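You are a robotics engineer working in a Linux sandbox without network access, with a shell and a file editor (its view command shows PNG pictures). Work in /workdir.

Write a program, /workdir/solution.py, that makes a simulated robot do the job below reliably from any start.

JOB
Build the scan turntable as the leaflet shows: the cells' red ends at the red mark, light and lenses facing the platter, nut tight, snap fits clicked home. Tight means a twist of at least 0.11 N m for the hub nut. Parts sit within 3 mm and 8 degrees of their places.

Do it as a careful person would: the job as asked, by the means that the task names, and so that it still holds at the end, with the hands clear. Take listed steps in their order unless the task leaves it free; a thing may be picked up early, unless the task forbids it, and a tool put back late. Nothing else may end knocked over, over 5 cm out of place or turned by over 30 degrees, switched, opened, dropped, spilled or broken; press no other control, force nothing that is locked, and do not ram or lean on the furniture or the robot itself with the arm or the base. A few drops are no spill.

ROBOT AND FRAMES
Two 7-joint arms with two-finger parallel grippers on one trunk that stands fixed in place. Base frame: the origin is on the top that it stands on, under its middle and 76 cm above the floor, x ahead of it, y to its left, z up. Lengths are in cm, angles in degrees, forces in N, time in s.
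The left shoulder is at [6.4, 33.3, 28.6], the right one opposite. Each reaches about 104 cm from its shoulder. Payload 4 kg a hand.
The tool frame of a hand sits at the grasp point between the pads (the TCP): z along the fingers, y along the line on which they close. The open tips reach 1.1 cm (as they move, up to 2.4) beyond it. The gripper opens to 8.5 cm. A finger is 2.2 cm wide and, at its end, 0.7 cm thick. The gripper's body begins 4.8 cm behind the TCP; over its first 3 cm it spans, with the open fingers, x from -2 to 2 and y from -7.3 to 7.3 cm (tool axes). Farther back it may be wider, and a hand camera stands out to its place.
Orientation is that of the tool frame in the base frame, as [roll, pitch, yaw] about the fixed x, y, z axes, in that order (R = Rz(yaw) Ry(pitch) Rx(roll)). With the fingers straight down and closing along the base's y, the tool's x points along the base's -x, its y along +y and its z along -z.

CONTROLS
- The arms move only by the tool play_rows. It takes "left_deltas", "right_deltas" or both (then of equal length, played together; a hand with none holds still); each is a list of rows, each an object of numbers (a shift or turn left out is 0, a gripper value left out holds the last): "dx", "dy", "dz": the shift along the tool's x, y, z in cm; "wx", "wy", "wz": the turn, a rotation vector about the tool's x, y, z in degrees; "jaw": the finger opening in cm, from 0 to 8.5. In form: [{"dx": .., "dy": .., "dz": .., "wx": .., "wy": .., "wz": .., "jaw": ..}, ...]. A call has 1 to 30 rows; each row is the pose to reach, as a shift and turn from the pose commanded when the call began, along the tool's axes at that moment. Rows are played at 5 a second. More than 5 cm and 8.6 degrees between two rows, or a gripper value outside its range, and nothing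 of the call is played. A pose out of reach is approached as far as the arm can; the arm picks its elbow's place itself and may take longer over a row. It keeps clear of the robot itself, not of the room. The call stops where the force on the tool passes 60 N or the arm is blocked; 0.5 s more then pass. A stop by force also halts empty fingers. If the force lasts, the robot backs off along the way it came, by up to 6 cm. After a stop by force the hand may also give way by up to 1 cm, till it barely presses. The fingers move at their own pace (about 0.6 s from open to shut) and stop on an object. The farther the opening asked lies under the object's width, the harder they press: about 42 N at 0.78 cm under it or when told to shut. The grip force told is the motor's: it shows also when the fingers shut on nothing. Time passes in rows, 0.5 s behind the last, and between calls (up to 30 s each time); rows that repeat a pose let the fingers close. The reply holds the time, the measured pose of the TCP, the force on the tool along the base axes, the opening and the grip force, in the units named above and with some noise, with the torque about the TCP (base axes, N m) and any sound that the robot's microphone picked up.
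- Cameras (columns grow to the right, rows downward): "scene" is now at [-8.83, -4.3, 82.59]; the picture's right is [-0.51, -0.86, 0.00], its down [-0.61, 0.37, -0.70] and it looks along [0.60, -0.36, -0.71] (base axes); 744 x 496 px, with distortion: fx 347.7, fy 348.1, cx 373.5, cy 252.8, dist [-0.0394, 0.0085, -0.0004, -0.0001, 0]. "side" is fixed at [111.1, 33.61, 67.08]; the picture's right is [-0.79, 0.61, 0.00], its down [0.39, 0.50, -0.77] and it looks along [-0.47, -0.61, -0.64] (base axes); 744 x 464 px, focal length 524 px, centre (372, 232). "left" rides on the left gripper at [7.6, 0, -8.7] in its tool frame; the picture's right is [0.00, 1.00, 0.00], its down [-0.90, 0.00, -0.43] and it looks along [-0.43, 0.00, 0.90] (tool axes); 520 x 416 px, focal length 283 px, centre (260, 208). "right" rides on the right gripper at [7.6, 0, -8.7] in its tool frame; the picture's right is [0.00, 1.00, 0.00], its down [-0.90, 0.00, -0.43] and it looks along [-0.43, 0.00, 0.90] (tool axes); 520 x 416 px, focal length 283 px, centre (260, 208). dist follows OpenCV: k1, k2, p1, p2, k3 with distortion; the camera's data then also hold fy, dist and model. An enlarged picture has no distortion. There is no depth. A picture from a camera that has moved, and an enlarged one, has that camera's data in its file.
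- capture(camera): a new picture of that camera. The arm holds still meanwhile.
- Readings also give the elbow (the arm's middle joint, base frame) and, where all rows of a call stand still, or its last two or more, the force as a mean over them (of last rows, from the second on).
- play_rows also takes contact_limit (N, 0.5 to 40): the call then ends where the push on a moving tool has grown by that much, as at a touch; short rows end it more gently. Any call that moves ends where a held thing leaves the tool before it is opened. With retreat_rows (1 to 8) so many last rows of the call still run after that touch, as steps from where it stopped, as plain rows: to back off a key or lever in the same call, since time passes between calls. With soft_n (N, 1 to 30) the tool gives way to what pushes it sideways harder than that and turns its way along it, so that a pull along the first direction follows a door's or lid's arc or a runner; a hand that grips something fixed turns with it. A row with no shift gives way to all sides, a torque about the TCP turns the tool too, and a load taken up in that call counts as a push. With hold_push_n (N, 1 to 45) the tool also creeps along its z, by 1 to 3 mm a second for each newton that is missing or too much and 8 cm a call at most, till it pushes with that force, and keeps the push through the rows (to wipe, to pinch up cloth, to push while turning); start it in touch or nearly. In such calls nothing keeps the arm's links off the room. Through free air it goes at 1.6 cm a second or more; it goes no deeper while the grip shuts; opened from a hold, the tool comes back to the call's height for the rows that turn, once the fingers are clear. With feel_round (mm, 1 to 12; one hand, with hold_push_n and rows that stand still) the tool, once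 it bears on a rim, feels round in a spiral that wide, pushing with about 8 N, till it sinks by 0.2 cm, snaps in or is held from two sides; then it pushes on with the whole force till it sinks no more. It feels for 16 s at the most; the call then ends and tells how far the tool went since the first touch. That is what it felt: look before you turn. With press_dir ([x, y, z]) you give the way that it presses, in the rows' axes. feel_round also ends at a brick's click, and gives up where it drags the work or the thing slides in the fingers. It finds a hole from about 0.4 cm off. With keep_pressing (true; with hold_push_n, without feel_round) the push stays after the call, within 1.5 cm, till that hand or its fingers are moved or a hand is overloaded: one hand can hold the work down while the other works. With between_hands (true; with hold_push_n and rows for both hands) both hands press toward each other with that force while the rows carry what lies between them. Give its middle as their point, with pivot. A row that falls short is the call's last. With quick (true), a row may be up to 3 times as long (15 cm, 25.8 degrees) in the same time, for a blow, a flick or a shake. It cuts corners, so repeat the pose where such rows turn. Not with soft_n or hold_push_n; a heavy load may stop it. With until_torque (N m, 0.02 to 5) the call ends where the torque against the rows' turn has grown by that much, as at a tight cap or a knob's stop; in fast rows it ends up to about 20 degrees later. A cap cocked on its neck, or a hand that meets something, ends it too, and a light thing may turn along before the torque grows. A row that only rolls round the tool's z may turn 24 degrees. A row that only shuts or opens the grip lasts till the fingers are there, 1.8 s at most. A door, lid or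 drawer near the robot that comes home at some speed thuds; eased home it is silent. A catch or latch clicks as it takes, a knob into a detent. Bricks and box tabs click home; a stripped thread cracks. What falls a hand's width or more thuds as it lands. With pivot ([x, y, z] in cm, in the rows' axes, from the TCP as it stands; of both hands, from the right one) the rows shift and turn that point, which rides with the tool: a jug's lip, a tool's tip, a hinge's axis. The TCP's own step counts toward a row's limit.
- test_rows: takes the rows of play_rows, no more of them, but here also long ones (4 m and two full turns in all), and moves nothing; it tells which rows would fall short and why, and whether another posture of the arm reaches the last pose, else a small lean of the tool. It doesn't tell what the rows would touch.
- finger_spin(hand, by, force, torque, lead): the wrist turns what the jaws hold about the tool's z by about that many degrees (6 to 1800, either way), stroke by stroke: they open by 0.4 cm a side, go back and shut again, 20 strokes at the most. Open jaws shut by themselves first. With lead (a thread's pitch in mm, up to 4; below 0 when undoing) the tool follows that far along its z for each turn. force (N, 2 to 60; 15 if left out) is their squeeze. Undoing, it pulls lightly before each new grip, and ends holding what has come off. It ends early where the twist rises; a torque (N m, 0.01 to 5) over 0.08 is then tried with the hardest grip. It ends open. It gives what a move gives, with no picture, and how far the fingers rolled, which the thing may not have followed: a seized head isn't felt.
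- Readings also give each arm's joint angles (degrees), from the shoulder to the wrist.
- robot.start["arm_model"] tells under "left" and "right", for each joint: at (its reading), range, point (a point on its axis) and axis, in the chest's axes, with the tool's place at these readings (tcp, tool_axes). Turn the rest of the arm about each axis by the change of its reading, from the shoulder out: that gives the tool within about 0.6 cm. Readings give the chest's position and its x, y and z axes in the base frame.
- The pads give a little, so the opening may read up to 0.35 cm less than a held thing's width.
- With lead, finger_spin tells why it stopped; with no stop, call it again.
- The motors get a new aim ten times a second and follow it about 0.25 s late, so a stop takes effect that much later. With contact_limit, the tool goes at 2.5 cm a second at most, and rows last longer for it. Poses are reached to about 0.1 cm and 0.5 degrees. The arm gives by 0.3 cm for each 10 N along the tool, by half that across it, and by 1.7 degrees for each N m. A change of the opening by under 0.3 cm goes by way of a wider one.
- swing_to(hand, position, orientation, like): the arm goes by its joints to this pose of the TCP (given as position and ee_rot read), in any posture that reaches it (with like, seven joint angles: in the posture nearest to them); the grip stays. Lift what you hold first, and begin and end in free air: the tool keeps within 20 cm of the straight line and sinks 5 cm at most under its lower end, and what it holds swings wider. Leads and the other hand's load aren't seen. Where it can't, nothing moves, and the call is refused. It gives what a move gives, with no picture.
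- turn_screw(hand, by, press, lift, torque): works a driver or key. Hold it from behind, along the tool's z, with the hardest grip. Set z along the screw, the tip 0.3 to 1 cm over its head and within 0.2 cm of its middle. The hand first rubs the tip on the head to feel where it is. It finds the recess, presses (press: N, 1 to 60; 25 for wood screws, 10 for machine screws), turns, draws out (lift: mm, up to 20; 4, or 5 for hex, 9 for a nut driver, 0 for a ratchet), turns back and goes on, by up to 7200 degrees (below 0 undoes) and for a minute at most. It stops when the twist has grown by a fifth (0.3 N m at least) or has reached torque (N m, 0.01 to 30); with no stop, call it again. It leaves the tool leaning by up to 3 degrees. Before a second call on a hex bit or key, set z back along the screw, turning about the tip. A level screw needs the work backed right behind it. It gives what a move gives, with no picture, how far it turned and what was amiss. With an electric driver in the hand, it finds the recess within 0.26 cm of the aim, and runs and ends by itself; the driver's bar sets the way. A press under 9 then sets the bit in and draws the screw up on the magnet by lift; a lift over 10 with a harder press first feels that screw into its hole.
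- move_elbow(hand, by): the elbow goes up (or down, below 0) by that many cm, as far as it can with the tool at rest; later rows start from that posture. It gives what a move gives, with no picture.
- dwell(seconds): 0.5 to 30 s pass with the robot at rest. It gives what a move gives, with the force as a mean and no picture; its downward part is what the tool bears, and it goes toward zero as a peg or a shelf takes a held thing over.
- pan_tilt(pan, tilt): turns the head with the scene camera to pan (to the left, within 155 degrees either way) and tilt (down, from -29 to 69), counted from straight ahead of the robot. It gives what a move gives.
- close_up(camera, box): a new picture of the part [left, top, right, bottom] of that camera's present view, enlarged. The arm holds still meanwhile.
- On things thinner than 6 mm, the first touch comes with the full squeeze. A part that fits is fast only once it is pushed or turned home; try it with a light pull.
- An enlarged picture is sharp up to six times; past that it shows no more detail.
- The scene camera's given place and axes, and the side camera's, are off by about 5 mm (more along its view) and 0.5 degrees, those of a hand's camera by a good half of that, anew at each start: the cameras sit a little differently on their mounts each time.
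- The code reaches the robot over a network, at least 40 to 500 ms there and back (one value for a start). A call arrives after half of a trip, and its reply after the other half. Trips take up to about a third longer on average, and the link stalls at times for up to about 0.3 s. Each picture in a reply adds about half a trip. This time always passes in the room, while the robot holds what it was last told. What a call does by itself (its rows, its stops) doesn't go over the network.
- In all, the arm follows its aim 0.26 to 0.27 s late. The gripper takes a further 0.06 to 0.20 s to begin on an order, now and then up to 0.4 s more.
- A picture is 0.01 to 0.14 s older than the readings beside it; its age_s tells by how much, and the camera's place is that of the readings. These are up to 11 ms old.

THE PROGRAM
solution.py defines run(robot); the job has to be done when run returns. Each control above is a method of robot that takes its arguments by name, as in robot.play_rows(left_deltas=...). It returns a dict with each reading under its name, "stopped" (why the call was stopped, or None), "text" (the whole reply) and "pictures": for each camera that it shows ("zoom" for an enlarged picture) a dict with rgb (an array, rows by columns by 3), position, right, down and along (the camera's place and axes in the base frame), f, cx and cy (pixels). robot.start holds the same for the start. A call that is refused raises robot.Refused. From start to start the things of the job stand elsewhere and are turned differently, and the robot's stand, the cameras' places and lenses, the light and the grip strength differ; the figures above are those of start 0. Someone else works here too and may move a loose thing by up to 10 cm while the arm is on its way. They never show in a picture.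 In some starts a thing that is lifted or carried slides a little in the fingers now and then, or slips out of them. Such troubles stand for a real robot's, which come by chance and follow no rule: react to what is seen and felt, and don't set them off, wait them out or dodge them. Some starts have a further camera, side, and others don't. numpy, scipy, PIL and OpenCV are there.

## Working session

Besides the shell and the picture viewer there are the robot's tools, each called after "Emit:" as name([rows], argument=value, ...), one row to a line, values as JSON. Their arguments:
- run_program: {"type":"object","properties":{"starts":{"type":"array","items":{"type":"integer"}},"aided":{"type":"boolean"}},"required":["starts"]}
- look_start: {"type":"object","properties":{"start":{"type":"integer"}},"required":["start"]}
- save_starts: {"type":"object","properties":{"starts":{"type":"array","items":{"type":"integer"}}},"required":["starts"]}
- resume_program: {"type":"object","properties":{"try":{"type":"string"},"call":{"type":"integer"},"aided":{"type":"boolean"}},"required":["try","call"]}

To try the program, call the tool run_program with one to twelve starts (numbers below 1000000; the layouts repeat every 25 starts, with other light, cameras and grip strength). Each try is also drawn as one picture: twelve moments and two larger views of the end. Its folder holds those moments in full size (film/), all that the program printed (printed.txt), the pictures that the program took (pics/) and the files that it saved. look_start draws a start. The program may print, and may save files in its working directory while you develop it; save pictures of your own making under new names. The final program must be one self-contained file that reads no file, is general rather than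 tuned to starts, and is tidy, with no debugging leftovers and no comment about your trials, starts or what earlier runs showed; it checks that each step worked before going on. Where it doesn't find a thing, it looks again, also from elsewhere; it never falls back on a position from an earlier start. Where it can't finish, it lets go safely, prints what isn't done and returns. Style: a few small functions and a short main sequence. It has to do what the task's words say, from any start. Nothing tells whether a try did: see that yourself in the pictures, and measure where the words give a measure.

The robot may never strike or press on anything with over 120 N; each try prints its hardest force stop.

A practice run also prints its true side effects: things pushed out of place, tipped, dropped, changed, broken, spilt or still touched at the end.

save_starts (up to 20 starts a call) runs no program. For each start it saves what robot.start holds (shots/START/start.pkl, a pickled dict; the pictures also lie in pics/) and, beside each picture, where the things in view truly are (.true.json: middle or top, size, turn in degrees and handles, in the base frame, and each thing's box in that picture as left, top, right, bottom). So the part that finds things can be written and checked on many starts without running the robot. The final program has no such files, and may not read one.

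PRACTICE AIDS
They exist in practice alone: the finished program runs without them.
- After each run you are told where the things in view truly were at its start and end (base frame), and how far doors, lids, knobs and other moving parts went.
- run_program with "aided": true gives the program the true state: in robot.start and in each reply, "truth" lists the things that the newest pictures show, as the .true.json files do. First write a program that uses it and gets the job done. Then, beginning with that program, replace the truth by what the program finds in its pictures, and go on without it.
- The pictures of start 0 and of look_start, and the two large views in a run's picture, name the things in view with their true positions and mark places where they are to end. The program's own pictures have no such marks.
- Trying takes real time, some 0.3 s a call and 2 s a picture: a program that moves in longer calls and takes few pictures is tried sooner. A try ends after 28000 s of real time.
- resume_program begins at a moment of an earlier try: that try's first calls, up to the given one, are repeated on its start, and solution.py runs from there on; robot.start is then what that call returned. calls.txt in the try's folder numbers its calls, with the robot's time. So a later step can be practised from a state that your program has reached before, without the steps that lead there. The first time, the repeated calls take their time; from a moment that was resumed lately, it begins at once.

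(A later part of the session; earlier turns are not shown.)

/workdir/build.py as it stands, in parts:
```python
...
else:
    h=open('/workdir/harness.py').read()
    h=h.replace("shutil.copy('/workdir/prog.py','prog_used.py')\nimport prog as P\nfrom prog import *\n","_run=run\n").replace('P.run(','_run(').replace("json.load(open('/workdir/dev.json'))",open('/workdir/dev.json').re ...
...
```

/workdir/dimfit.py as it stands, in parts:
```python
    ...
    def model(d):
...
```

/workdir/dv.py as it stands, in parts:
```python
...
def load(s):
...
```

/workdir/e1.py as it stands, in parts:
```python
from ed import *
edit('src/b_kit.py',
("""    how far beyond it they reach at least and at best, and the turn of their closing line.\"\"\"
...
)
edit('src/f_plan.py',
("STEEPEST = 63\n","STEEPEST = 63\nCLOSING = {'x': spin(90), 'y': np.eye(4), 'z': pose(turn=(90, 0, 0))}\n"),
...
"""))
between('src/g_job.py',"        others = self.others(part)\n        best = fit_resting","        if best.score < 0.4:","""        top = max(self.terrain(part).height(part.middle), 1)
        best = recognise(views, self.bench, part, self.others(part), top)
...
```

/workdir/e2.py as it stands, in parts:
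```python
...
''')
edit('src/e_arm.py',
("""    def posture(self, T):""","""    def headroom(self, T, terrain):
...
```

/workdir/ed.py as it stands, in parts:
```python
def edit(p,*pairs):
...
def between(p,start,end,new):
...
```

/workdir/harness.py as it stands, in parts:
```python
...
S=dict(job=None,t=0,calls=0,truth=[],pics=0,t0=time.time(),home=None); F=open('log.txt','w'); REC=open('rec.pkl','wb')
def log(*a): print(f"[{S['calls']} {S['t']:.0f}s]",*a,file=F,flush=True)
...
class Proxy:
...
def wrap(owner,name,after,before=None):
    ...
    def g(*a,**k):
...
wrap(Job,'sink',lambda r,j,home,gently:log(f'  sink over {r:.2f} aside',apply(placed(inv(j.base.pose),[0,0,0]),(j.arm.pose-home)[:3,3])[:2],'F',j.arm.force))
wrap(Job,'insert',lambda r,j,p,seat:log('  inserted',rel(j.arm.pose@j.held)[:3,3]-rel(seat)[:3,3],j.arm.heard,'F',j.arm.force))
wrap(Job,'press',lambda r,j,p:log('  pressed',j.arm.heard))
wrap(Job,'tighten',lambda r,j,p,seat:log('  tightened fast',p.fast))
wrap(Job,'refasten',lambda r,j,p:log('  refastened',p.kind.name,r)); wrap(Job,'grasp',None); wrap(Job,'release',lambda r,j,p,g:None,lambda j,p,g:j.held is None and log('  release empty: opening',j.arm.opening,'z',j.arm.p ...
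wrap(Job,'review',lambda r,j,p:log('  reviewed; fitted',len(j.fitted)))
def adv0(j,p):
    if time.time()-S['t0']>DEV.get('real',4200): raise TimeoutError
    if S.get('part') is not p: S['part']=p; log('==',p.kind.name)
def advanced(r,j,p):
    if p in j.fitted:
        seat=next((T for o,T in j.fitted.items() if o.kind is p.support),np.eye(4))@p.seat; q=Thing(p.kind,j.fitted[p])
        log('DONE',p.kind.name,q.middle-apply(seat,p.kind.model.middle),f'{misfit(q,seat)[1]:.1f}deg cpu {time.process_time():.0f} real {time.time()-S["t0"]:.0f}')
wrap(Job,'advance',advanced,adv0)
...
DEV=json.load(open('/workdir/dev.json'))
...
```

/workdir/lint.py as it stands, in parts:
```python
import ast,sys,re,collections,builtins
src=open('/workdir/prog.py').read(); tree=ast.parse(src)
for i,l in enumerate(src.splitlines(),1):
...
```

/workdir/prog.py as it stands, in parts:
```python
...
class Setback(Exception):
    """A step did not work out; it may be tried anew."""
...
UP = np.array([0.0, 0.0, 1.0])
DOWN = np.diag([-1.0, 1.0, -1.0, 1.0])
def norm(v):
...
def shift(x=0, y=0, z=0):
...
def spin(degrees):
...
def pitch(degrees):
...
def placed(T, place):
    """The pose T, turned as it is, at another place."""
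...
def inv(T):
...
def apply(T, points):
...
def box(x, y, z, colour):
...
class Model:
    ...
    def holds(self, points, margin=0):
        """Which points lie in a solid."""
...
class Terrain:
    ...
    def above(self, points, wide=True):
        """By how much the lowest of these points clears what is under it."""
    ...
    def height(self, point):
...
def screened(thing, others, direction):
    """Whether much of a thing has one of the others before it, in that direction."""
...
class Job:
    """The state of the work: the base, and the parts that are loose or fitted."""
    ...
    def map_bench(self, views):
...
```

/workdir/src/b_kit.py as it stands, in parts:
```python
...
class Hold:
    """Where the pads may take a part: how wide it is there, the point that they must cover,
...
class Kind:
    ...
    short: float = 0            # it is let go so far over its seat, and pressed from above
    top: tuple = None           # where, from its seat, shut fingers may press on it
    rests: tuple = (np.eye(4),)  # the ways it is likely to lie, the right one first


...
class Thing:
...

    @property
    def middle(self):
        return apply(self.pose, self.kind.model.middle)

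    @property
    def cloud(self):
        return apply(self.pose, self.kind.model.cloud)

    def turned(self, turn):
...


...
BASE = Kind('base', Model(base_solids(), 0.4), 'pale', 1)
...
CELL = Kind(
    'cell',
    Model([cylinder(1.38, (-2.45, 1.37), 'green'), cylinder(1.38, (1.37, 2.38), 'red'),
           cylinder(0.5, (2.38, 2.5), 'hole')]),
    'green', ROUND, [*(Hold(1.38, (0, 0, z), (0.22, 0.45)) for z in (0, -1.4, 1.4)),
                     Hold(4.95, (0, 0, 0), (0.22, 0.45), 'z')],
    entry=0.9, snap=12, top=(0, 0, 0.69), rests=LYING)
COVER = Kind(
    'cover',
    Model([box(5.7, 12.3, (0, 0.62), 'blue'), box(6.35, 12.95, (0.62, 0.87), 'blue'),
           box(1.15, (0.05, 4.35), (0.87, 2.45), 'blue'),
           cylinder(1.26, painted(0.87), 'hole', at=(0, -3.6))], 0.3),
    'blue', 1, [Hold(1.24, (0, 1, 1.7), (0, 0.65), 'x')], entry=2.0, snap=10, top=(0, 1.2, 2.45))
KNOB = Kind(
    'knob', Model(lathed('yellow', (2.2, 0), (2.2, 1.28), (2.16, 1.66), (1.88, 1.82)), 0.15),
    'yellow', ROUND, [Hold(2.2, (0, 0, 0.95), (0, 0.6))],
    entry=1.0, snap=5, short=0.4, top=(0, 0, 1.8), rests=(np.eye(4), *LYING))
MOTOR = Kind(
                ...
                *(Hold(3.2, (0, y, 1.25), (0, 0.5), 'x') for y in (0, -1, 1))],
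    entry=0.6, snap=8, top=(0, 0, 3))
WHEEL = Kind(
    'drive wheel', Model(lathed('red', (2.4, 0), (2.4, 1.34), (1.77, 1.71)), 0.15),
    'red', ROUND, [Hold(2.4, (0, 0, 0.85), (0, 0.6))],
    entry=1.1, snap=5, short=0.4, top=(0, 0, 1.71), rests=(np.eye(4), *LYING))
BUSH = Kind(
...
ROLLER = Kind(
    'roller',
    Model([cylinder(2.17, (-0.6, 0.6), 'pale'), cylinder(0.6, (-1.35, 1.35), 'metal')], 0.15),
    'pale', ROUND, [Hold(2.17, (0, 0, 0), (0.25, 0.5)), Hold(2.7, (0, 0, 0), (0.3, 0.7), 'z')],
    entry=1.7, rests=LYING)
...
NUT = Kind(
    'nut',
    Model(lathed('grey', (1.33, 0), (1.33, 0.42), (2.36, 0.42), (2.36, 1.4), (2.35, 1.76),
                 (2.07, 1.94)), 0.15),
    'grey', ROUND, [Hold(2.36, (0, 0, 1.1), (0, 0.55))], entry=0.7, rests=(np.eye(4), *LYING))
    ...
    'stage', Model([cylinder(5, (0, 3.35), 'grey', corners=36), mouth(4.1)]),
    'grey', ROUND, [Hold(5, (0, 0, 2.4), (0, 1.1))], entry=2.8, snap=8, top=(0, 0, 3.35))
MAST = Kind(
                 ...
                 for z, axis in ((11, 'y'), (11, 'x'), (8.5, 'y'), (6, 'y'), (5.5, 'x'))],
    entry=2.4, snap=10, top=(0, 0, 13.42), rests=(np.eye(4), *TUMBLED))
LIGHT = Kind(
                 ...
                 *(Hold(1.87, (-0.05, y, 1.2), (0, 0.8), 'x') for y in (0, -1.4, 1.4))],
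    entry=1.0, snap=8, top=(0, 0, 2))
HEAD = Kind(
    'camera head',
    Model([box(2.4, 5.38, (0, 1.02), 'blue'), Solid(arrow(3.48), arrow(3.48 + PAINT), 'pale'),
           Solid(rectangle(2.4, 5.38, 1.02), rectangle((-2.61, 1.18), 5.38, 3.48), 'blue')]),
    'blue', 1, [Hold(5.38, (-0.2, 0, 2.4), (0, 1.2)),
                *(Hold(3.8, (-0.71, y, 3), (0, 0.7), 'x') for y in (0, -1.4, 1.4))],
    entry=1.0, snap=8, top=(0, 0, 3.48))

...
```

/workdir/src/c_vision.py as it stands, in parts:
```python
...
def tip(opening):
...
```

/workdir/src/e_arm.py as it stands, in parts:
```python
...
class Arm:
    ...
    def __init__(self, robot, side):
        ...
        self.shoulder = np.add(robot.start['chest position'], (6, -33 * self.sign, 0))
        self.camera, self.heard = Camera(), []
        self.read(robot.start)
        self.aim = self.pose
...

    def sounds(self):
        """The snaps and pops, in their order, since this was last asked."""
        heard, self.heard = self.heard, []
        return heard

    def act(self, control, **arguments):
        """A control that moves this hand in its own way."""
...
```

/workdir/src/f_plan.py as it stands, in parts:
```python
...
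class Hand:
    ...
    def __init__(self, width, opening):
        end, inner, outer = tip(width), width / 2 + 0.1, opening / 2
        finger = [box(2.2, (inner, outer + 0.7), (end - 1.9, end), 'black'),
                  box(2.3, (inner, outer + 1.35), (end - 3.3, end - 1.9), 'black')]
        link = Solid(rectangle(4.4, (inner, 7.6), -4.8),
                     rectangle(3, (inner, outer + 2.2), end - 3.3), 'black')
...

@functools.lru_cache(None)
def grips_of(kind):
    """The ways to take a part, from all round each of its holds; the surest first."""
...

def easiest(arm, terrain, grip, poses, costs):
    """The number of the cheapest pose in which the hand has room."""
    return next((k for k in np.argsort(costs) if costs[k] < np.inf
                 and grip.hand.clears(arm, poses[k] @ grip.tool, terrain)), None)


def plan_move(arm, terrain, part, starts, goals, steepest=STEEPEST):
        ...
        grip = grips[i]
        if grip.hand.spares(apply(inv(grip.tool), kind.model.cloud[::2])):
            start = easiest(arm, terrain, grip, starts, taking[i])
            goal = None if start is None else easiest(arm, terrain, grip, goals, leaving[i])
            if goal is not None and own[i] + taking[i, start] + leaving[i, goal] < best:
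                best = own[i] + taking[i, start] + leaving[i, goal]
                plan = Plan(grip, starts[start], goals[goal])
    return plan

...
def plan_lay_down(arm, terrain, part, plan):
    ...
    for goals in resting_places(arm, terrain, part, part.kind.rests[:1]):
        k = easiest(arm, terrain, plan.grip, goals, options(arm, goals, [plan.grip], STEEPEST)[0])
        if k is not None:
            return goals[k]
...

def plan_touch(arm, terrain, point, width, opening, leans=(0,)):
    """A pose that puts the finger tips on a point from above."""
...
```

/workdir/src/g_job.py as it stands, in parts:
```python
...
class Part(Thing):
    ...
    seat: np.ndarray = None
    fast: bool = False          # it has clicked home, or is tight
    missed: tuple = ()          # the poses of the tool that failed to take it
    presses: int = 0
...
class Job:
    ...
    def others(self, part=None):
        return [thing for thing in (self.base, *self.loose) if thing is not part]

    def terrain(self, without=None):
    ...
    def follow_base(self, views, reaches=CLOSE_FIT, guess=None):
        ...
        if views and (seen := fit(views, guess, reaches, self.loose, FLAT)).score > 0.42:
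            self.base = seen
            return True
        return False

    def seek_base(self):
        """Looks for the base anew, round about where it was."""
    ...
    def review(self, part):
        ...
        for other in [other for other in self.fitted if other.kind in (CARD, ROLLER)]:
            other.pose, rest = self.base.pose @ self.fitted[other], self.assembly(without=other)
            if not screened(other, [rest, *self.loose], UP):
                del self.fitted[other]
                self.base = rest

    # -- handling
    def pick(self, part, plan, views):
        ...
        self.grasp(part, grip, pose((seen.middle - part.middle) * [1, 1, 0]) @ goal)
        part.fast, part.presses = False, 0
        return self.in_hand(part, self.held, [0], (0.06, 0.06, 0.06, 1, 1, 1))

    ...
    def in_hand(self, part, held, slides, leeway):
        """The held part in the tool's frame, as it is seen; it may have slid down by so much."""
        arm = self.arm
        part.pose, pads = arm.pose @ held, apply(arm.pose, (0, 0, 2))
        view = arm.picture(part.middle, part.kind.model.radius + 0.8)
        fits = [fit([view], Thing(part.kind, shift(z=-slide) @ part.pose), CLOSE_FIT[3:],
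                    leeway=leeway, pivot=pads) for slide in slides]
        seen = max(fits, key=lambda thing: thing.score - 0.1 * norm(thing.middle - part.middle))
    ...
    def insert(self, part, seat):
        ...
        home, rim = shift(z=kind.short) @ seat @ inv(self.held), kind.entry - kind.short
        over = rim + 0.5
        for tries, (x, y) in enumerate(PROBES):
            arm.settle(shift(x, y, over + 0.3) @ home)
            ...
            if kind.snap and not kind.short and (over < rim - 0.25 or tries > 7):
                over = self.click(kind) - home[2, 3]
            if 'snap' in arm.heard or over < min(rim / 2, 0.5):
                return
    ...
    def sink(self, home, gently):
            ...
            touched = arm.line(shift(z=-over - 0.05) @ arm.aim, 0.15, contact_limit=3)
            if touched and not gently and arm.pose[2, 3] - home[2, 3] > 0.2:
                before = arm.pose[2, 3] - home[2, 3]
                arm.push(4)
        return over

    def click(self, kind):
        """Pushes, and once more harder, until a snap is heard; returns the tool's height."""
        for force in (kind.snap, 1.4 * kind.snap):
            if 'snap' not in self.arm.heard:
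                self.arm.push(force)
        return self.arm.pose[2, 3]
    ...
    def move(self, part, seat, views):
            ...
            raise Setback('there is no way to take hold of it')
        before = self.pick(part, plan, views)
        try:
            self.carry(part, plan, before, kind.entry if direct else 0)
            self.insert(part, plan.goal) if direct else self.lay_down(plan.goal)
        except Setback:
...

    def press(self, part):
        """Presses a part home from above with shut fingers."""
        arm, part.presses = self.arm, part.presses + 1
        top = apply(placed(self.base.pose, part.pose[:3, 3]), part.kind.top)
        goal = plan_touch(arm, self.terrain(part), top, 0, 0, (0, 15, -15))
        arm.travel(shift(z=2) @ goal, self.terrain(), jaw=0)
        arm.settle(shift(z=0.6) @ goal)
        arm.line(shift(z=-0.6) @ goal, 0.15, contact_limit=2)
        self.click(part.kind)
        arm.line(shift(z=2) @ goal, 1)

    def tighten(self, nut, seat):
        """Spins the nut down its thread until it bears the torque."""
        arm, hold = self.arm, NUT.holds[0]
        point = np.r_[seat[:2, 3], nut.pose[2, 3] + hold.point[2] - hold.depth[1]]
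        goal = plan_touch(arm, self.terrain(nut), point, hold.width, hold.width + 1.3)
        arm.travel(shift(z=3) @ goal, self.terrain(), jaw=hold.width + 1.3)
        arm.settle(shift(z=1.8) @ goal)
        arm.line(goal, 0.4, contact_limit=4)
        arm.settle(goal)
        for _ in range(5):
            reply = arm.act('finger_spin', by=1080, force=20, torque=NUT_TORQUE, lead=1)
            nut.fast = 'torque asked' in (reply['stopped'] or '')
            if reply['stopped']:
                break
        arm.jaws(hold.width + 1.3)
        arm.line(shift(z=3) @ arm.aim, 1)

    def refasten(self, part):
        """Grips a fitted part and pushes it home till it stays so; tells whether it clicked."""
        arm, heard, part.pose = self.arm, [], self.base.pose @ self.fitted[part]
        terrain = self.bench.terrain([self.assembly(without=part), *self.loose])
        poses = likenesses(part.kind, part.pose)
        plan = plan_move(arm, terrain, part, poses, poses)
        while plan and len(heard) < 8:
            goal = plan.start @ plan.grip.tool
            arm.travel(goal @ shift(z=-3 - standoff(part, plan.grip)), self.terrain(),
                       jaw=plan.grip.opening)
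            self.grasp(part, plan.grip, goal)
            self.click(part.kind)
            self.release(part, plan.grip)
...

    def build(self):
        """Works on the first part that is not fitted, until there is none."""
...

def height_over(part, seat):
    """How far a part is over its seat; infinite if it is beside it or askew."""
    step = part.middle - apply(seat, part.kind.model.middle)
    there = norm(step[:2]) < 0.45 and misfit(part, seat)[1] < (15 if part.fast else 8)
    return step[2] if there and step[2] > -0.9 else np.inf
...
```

```bash
cd /workdir
cat > /tmp/e.py <<'E'
import sys; sys.path.insert(0,'/workdir')
from ed import *
edit('src/e_arm.py',
("        self.camera, self.heard = Camera(), []\n","        self.camera = Camera()\n        self.clicks = 0         # the snap fits heard to take, less those heard to let go\n"),
("""        self.heard += re.findall(r'\\b(snap|pop)', ' '.join(re.findall('heard.*', reply['text'])))
""","""        heard = ' '.join(re.findall('heard.*', reply['text']))
        self.clicks += heard.count('snap') - heard.count('pop')
"""),
('''    def sounds(self):
        """The snaps and pops, in their order, since this was last asked."""
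        heard, self.heard = self.heard, []
        return heard

''',''))
edit('src/b_kit.py',
("    top: tuple = None           # where, from its seat, shut fingers may press on it","    tops: tuple = ()            # where, from its seat, shut fingers may press on it"),
("top=(0, 0, 0.69), rests","tops=[(0, 0, 0.69)], rests"),
("""    'blue', 1, [Hold(1.24, (0, 1, 1.7), (0, 0.65), 'x')], entry=2.0, snap=10, top=(0, 1.2, 2.45))""",
 """    'blue', 1, [Hold(1.24, (0, 1, 1.7), (0, 0.65), 'x')],
    entry=2.0, snap=10, tops=[(0, 1.2, 2.45)])"""),
("top=(0, 0, 1.8), rests","tops=[(0, 0, 1.8)], rests"),
("snap=8, top=(0, 0, 3))","snap=8, tops=[(0, 0, 3), (0, 2.55, 1.8), (0, -2.55, 1.8)])"),
("top=(0, 0, 1.71), rests","tops=[(0, 0, 1.71)], rests"),
("top=(0, 0, 3.35))","tops=[(0, 0, 3.35)])"),
("top=(0, 0, 13.42), rests","tops=[(0, 0, 13.42)], rests"),
("top=(0, 0, 2))","tops=[(0, 0, 2)])"),
("top=(0, 0, 3.48))","tops=[(0, 0, 3.48)])"))
edit('src/f_plan.py',
("""        finger = [box(2.2, (inner, outer + 0.7), (end - 1.9, end), 'black'),
                  box(2.3, (inner, outer + 1.35), (end - 3.3, end - 1.9), 'black')]
""","""        finger = [box(2.2, (inner, outer + 0.7), (end - 0.6, end), 'black'),
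                  box(2.2, (inner, outer + 1.28), (end - 3.3, end - 0.6), 'black')]
"""),
("""    @property
    def hand(self):
        return hand(self.hold.width, self.opening)
""","""    @property
    def taking(self):
        return hand(self.hold.width, self.opening)

    @property
    def leaving(self):
        return hand(self.hold.width, self.opening - 0.6)
"""),
("""def easiest(arm, terrain, grip, poses, costs):
    \"\"\"The number of the cheapest pose in which the hand has room.\"\"\"
    return next((k for k in np.argsort(costs) if costs[k] < np.inf
                 and grip.hand.clears(arm, poses[k] @ grip.tool, terrain)), None)
""","""def easiest(arm, terrain, shape, tools, costs):
    \"\"\"The number of the cheapest pose in which a hand of that shape has room.\"\"\"
    return next((k for k in np.argsort(costs)
                 if costs[k] < np.inf and shape.clears(arm, tools[k], terrain)), None)
"""),
("""        if grip.hand.spares(apply(inv(grip.tool), kind.model.cloud[::2])):
            start = easiest(arm, terrain, grip, starts, taking[i])
            goal = None if start is None else easiest(arm, terrain, grip, goals, leaving[i])
            if goal is not None and own[i] + taking[i, start] + leaving[i, goal] < best:
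                best = own[i] + taking[i, start] + leaving[i, goal]
                plan = Plan(grip, starts[start], goals[goal])
""","""        if not grip.taking.spares(apply(inv(grip.tool), kind.model.cloud[::2])):
            continue
        start = easiest(arm, terrain, grip.taking, starts @ grip.tool, taking[i])
        if start is not None:
            goal = easiest(arm, terrain, grip.leaving, goals @ grip.tool, leaving[i])
            if goal is not None and own[i] + taking[i, start] + leaving[i, goal] < best:
                best = own[i] + taking[i, start] + leaving[i, goal]
                plan = Plan(grip, starts[start], goals[goal])
"""),
("""        k = easiest(arm, terrain, plan.grip, goals, options(arm, goals, [plan.grip], STEEPEST)[0])
""","""        costs = options(arm, goals, [plan.grip], STEEPEST)[0]
        k = easiest(arm, terrain, plan.grip.leaving, goals @ plan.grip.tool, costs)
"""))
between('src/f_plan.py','def plan_touch(','@functools.lru_cache(None)\ndef outlooks','''def plan_touch(arm, terrain, points, width, opening, leans=(0,)):
    """A pose that puts the finger tips from above on the first of the points that has room."""
    for point in points:
        tools = np.array([pose(point) @ spin(turn) @ pitch(lean) @ DOWN @ shift(z=-tip(width))
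                          for turn in range(0, 360, 15) for lean in leans])
        costs = tilts(tools) + arm.strain(tools)
        k = easiest(arm, terrain, hand(width, opening), shift(z=0.3) @ tools, costs)
        if k is not None:
            return tools[k]
    return None


''')
edit('src/g_job.py',
("    fast: bool = False          # it has clicked home, or is tight\n","    tight: bool = False\n"),
("""        return [thing for thing in (self.base, *self.loose) if thing is not part]
""","""        \"\"\"The base with what is fitted to it, and the loose parts; all without that part.\"\"\"
        base = self.assembly(without=part) if part in self.fitted else self.base
        return [base, *(other for other in self.loose if other is not part)]
"""),
("""            self.base = seen
            return True
""","""            self.base = seen
            for part, T in self.fitted.items():
                part.pose = seen.pose @ T
            return True
"""),
("""            other.pose, rest = self.base.pose @ self.fitted[other], self.assembly(without=other)
            if not screened(other, [rest, *self.loose], UP):
                del self.fitted[other]
                self.base = rest
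""","""            if not screened(other, self.others(other), UP):
                del self.fitted[other]
                self.base = self.assembly()
"""),
("        part.fast, part.presses = False, 0\n","        part.tight, part.presses = False, 0\n"),
("""        over = rim + 0.5
""","""        over, clicks = rim + 0.5, arm.clicks + 1
"""),
("""                over = self.click(kind) - home[2, 3]
            if 'snap' in arm.heard or over""","""                over = self.click(kind, clicks) - home[2, 3]
            if arm.clicks >= clicks or over"""),
("""            if touched and not gently and arm.pose[2, 3] - home[2, 3] > 0.2:
                before = arm.pose[2, 3] - home[2, 3]
""","""            if touched and gently:
                arm.play([pose(0.025 * arm.force * [1, 1, 0]) @ arm.aim])
            elif touched and arm.pose[2, 3] - home[2, 3] > 0.2:
                before = arm.pose[2, 3] - home[2, 3]
"""),
("""    def click(self, kind):
        \"\"\"Pushes, and once more harder, until a snap is heard; returns the tool's height.\"\"\"
        for force in (kind.snap, 1.4 * kind.snap):
            if 'snap' not in self.arm.heard:
""","""    def click(self, kind, clicks):
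        \"\"\"Pushes, and once more harder, until there are so many clicks; returns the height.\"\"\"
        for force in (kind.snap, 1.4 * kind.snap):
            if self.arm.clicks < clicks:
"""),
("""        arm = self.arm
        if self.held is not None:
            part.pose, self.held = arm.pose @ self.held, None
        arm.jaws(grip.opening)
""","""        arm, opening = self.arm, grip.opening
        if self.held is not None:
            part.pose, self.held, opening = arm.pose @ self.held, None, grip.hold.width + 0.6
        arm.jaws(opening)
"""),
("""        before = self.pick(part, plan, views)
        try:
            self.carry(part, plan, before, kind.entry if direct else 0)
""","""        was_seated, before = part.presses > 0, self.pick(part, plan, views)
        try:
            self.carry(part, plan, before, kind.entry if direct else 0)
            if was_seated:
                arm.clicks = 0
"""))
between('src/g_job.py','    def press(self, part):','    def build(self):','''    def press(self, part):
        """Presses a part home from above with shut fingers, if they can get at it."""
        arm, clicks = self.arm, self.arm.clicks + 1
        tops = apply(placed(self.base.pose, part.pose[:3, 3]), part.kind.tops)
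        goal = plan_touch(arm, self.terrain(part), tops, 0, 0, (0, 15, -15))
        if goal is not None:
            arm.travel(shift(z=3) @ goal, self.terrain(), jaw=0)
            arm.settle(shift(z=0.6) @ goal)
            arm.line(shift(z=-0.6) @ goal, 0.15, contact_limit=2)
            self.click(part.kind, clicks)
            arm.line(shift(z=3) @ goal, 1)

    def clicked(self, part):
        """Whether every snap fit, this part's included, is known by its sound to be home."""
        return self.arm.clicks >= bool(part.kind.snap)

    def secure(self, part):
        """Presses on a part and, while a click is missing, on the snap fits nearest to it."""
        part.presses += 1
        fits = [other for other in (part, *self.fitted) if other.kind.snap]
        for other in sorted(fits, key=lambda other: norm(other.cloud - part.middle).min())[:4]:
            self.press(other)
            if self.clicked(part):
                break

    def tighten(self, nut, seat):
        """Spins the nut down its thread until it bears the torque."""
        arm, hold = self.arm, NUT.holds[0]
        point = np.r_[seat[:2, 3], nut.pose[2, 3] + hold.point[2] - hold.depth[1]]
        goal = plan_touch(arm, self.terrain(nut), [point], hold.width, hold.width + 1.3)
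        if goal is None:
            raise Setback('there is no room for the hand')
        arm.travel(shift(z=3) @ goal, self.terrain(), jaw=hold.width + 1.3)
        arm.settle(shift(z=1.8) @ goal)
        arm.line(goal, 0.4, contact_limit=4)
        arm.settle(goal)
        for _ in range(5):
            reply = arm.act('finger_spin', by=1080, force=20, torque=NUT_TORQUE, lead=1)
            nut.tight = 'torque asked' in (reply['stopped'] or '')
            if reply['stopped']:
                break
        arm.jaws(hold.width + 1.3)
        arm.line(shift(z=3) @ arm.aim, 1)

    # -- the order of the work

    def advance(self, part):
        """Sees where a part is, and does the next thing that it needs or counts it as fitted."""
        views, kind = self.locate(part), part.kind
        seat, clicked = self.seat_of(part), self.clicked(part)
        over = height_over(part, seat, 15 if part.tight or kind.snap and clicked else 8)
        if over > (0.7 if kind.snap else 0.3) or kind.snap and part.presses > 1 and not clicked:
            self.move(part, seat, views)
        elif kind is NUT and not (part.tight and over < -0.35):
            self.tighten(part, seat)
        elif not clicked or over > 0.3 and part.presses < 2:
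            self.secure(part)
        else:
            self.fitted[part] = inv(self.base.pose) @ part.pose
            self.base, self.arm.clicks, part.effort = self.assembly(), 0, 0

''')
edit('src/g_job.py',
("""def height_over(part, seat):
    \"\"\"How far a part is over its seat; infinite if it is beside it or askew.\"\"\"""","""def height_over(part, seat, skew):
    \"\"\"How far a part is over its seat; infinite if it is beside it, or askew by over so much.\"\"\""""),
("misfit(part, seat)[1] < (15 if part.fast else 8)","misfit(part, seat)[1] < skew"),
("for other in sorted(fits, key=lambda other: norm(other.cloud - part.middle).min())[:4]:","for other in sorted(fits, key=lambda other: norm(other.middle - part.middle))[:4]:"))
s=open('/workdir/harness.py').read()
i=s.index('def hs0'); j=s.index("def fb0")
s=s[:i]+s[j:]
s=s.replace("wrap(Job,'refasten',lambda r,j,p:log('  refastened',p.kind.name,r)); ","").replace("j.arm.heard","j.arm.clicks").replace("log('  pressed',","log('  pressed',p.kind.name,").replace("p.fast","p.tight")
s=s.replace("""    if S.get('part') is not p: S['part']=p; log('==',p.kind.name)
""","""    if S.get('part') is not p: S['part']=p; log('==',p.kind.name)
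    if p.kind.name in DEV.get('fakepop',[]) and j.arm.clicks>0 and not S.get('faked'):
        S['faked']=1; log('  TEST pull'); L=likenesses(p.kind,p.pose); pl=plan_move(j.arm,j.terrain(p),p,L,L); g=pl.start@pl.grip.tool
        j.arm.travel(g@shift(z=-3),j.terrain(),jaw=pl.grip.opening); j.grasp(p,pl.grip,g); j.arm.line(shift(z=.2)@j.arm.aim,.1); j.release(p,pl.grip); p.presses=0
""")
open('/workdir/harness.py','w').write(s)
E
python /tmp/e.py; echo '{"fakepop":["drive wheel"]}' > dev.json; python build.py; python lint.py; grep -n "\.hand\b\|\.fast\|heard" src/*.py; time python t10.py 2 3 4 5 6 8 10 13 14 16 17 21 22 23
```

```text
1900 lines
BIG match 29
src/e_arm.py:15:        self.clicks = 0         # the snap fits heard to take, less those heard to let go
src/e_arm.py:31:        heard = ' '.join(re.findall('heard.*', reply['text']))
src/e_arm.py:32:        self.clicks += heard.count('snap') - heard.count('pop')
2 4s card(0,0) cell(0,0) cell(0,0,c14) cove(0,0) knob(14,10) moto(0,0) whee(0,0) bush(25,10,c10) roll(0,0) roll(0,0) roll(0,0) plat(0,0) nut(1,10) stag(10,10) mast(0,0) ligh(26,20,c22) head(30,30,c10)
3 3s card(1,0) cell(0,0) cell(4,0,c14) cove(20,20,c10) knob(0,0) moto(0,0) whee(11,10,c10) bush(23,10,c10) roll(0,0) roll(0,0) roll(0,0) plat(0,0) nut(0,0) stag(12,0) mast(0,0) ligh*(28,30,c10)(0,0,c12) head(20,20)
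4 3s card(0,0) cell(0,0) cell(0,0,c14) cove(10,10) knob(0,0) moto(17,0) whee(0,0) bush(0,0) roll(0,0) roll(0,0) roll(0,0) plat(0,0) nut(0,0) stag(10,10,c12) mast(10,10) ligh*(30,30,c10)(0,0,c12) head(28,20)
5 3s card(1,0) cell(0,0) cell(0,0,c14) cove(15,20,c12) knob(34,0) moto(0,0) whee(0,0) bush(0,0) roll(0,0) roll(0,0) roll(0,0) plat(0,0) nut(0,0) stag(10,10) mast*(40,40)(0,0) ligh*(34,40,c10)(0,0,c12) head(18,20)
6 3s card(20,20,c10) cell(0,0) cell(8,0,c24) cove(0,0) knob(0,0) moto(30,30,c22) whee(18,10) bush(0,0) roll(0,0) roll(0,0) roll(0,0) plat(0,0) nut(21,0) stag(20,20) mast(20,20) ligh(0,0,c12) head(0,0)
8 3s card(29,30,c10) cell(0,0) cell(0,0,c14) cove(0,0) knob(2,0) moto(10,10,c24) whee(23,30,c24) bush(28,10,c10) roll(0,0) roll(0,0) roll(0,0) plat(0,0) nut(13,0) stag(0,0) mast*(39,50)(0,0) ligh(14,0,c12) head(2,0)
10 5s card(0,0) cell(0,0) cell(4,0,c14) cove(20,20,c10) knob(56,30,c42) moto(0,0) whee(0,0) bush(0,0,c42) roll(0,0) roll(0,0) roll(0,0) plat(0,0) nut(3,10) stag(10,10,c12) mast(20,20,c12) ligh*(40,40,c10)(0,0,c12) head(28,0)
13 4s card(0,0) cell(0,0) cell(3,0,c14) cove(31,30,c10) knob(0,0) moto(17,10,c10) whee(0,0) bush(0,0) roll(0,0) roll(0,0) roll(0,0) plat(0,0) nut(0,0) stag*(50,50)(0,0) mast(0,0) ligh*(30,30,c10)(0,0,c12) head*(50,50)(0,0)
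14 4s card(1,0) cell(0,0) cell(0,0,c14) cove(19,20,c10) knob(0,0) moto(0,0) whee(0,0) bush(0,0) roll(0,0) roll(0,0) roll(0,0) plat(1,0) nut(0,0) stag*(49,60)(0,0) mast*(50,50)(0,0) ligh(20,20,c22) head(0,0)
16 3s card*(20,20,c10)(0,0) cell(0,0) cell(0,0,c14) cove(0,0) knob(0,0) moto(10,10,c24) whee(0,0) bush(0,0) roll(0,0) roll(0,0) roll(0,0) plat(10,10) nut(0,0) stag(7,0) mast(0,0) ligh(7,0,c12) head(9,0)
17 6s card(0,0) cell(0,0) cell(0,0,c14) cove(20,20,c10) knob(1,0) moto(0,0) whee(3,0) bush(2,0) roll(0,0) roll(0,0) roll(0,0) plat(0,0) nut(16,0) stag(20,20) mast*(51,50,c22)*(30,60,c22)(0,0) ligh*(30,30,c10)(0,0,c42) head*(40,40,c10)(0,0)
21 3s card*(22,40,c12)(0,0) cell(0,0) cell(0,0,c14) cove(0,0) knob(1,0) moto(0,0) whee(24,10) bush(16,0,c22) roll(0,0) roll(0,0) roll(0,0) plat(0,0) nut(0,0) stag(0,0) mast(0,0) ligh(0,0,c12) head(0,0)
22 3s card*(9,10,c12)(0,0) cell(0,0) cell(0,0,c14) cove(5,0) knob(1,0) moto(6,0) whee(13,10,c10) bush(6,0) roll(0,0) roll(0,0) roll(14,0) plat(0,0) nut(0,0) stag(0,0) mast(20,20,c10) ligh(0,0,c12) head(5,0)
23 5s card(1,0) cell(0,0) cell(0,0,c14) cove(30,30,c22) knob(1,0) moto(5,0) whee(35,0) bush(21,20,c10) roll(0,0) roll(0,0) roll(0,0) plat(0,0) nut(17,0) stag(0,0) mast(20,20,c12) ligh*(30,30,c56)(0,0,c12) head(17,20,c12)
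real	1m4.180s
user	1m2.066s
sys	0m1.627s
```

```bash
cd /workdir; cat > t12.py <<'E'
from dv import *
import collections
class R: start=pickle.load(open('/workdir/shots/2/start.pkl','rb'))
KIND={k.name:k for k,_,_ in STEPS}
rng=np.random.default_rng(0); D=collections.defaultdict(collections.Counter)
for s in (2,6):
  V,B=load(s); cam=V[2].camera; V=[v for v in V if v.camera is cam]
  Bp0,cam.mount,cam.cast,found=pickle.load(open(f'data/found{s}.pkl','rb'))
  for k in range(12):
    j=Job(R); j.base=Thing(BASE,Bp0); j.arm=j.arms[int(B[0,0]>0)]; j.arm.camera=cam
    j.map_bench(V); j.bench.clutter[:]=False
    Bp=Bp0@shift(*rng.normal(0,.15,2))@spin(rng.normal(0,.6)); j.base=Thing(BASE,Bp)
    for n,p in enumerate(j.parts):
        seat=j.seat_of(p); kind=p.kind
        p.pose=Bp@shift(-27,0,-1.2+(1.19 if kind is ROLLER else .7 if kind is CELL else 0))@spin(rng.uniform(-60,60))@kind.rests[0]; p.score=1
        d=plan_move(j.arm,j.terrain(p),p,likenesses(kind,p.pose),likenesses(kind,seat),31)
        o='NONE' if not d else f'w{d.grip.hold.width} c{d.grip.cost:.0f} t{tilts(d.goal@d.grip.tool):.0f}'
        D[n,kind.name][o]+=1
        p.pose=seat if kind is not NUT else shift(z=-.65)@seat
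        if kind.snap and k<4:
            res=[]
            for o in [p,*j.fitted]:
                if o.kind.snap and (o is p or kind in (WHEEL,HEAD)):
                    g=plan_touch(j.arm,j.terrain(o),apply(placed(Bp,o.pose[:3,3]),o.kind.tops),0,0,(0,15,-15))
                    D['touch',kind.name,o.kind.name]['none' if g is None else f'{np.round(apply(inv(Bp),g[:3,3])[:2]-apply(inv(Bp),o.pose[:3,3])[:2])+0} t{tilts(g):.0f} y{abs(g[:3,1]@Bp[:3,0]):.1f}']+=1
        j.fitted[p]=inv(Bp)@p.pose; j.base=j.assembly()
for k,v in D.items(): print(k,dict(v))
E
time python t12.py
```

```text
(0, 'control card') {'w1.6 c14 t0': 20, 'w1.6 c0 t0': 4}
(1, 'cell') {'w1.38 c0 t0': 24}
('touch', 'cell', 'cell') {'[0. 0.] t0 y0.7': 12, '[0. 0.] t0 y0.5': 4}
(2, 'cell') {'w1.38 c14 t0': 5, 'w1.38 c14 t8': 6, 'w1.38 c14 t15': 8, 'w1.38 c24 t8': 3, 'w1.38 c44 t8': 1, 'w1.38 c24 t15': 1}
(3, 'cover') {'w1.24 c0 t0': 24}
('touch', 'cover', 'cover') {'[0. 1.] t0 y0.7': 8}
(4, 'knob') {'w2.2 c0 t0': 24}
('touch', 'knob', 'knob') {'[0. 0.] t0 y0.7': 8}
(5, 'motor') {'w4.4 c0 t0': 24}
('touch', 'motor', 'motor') {'[0. 0.] t0 y0.7': 8}
(6, 'drive wheel') {'w2.4 c0 t0': 24}
('touch', 'drive wheel', 'drive wheel') {'[0. 0.] t0 y0.7': 8}
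('touch', 'drive wheel', 'cell') {'none': 16}
('touch', 'drive wheel', 'cover') {'[0. 1.] t0 y0.7': 8}
('touch', 'drive wheel', 'knob') {'[0. 0.] t0 y0.7': 8}
('touch', 'drive wheel', 'motor') {'[0. 3.] t0 y1.0': 8}
(7, 'bush') {'w2.6 c0 t0': 24}
(8, 'roller') {'w2.17 c0 t0': 24}
(9, 'roller') {'w2.17 c0 t0': 24}
(10, 'roller') {'w2.17 c0 t0': 20, 'w2.17 c0 t15': 1, 'w2.17 c10 t0': 2, 'w2.17 c0 t8': 1}
(11, 'platter') {'w5 c0 t0': 24}
(12, 'nut') {'w2.36 c0 t0': 24}
(13, 'stage') {'w5 c0 t0': 24}
('touch', 'stage', 'stage') {'[0. 0.] t0 y0.5': 4, '[0. 0.] t0 y0.9': 4}
(14, 'mast') {'w1.98 c0 t0': 24}
('touch', 'mast', 'mast') {'[0. 0.] t0 y0.5': 4, '[0. 0.] t0 y1.0': 4}
(15, 'light') {'w4.8 c12 t0': 24}
('touch', 'light', 'light') {'[0. 0.] t0 y0.0': 4, '[0. 0.] t0 y1.0': 4}
(16, 'camera head') {'w3.8 c0 t0': 21, 'w5.38 c0 t0': 3}
('touch', 'camera head', 'camera head') {'[0. 0.] t0 y0.5': 4, '[0. 0.] t0 y1.0': 4}
('touch', 'camera head', 'cell') {'none': 16}
('touch', 'camera head', 'cover') {'[0. 1.] t0 y0.7': 8}
('touch', 'camera head', 'knob') {'[0. 0.] t0 y0.7': 8}
('touch', 'camera head', 'motor') {'[0. 3.] t0 y1.0': 6, '[0. 3.] t15 y1.0': 2}
('touch', 'camera head', 'drive wheel') {'[0. 0.] t0 y0.7': 8}
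('touch', 'camera head', 'stage') {'[0. 0.] t0 y0.5': 8}
('touch', 'camera head', 'mast') {'none': 8}
('touch', 'camera head', 'light') {'none': 8}
real	1m11.893s
user	1m10.535s
sys	0m1.181s
```

```bash
cd /workdir && cat dev.json && ls && wc -l src/*.py
```

```text
{"fakepop":["drive wheel"]}
C2.pkl
__pycache__
arm0.py
basefit.pkl
basefit2.pkl
build.py
collect.py
data
dev.json
dev_030.py
df.py
dimfit.py
dv.py
e1.py
e2.py
e3.py
ed.py
geo.py
h1.py
h2.py
h3.py
h4.py
harness.py
lg.sh
lib.py
lint.py
m1.py
m2.py
m3.py
m4.py
m5.py
mos.py
o1.txt
o2.txt
phys1.py
phys2.py
phys3.py
phys4.py
pics
prog.py
prog_027.py
rc.py
rp.py
runs
shots
solution.py
src
src_028
src_029
start0
t1.py
t10.py
t11.py
t12.py
t2.py
t3.py
t4.py
t5.py
t6.py
t7.py
t8.py
t9.py
tab.py
tab2.py
tmp.png
  230 src/a_geometry.py
  199 src/b_kit.py
  380 src/c_vision.py
  263 src/d_bench.py
  194 src/e_arm.py
  200 src/f_plan.py
  422 src/g_job.py
 1888 total

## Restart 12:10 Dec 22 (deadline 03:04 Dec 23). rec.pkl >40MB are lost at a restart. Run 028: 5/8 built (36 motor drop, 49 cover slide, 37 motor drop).
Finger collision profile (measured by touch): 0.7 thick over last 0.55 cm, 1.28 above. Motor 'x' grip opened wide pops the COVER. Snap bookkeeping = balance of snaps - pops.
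```

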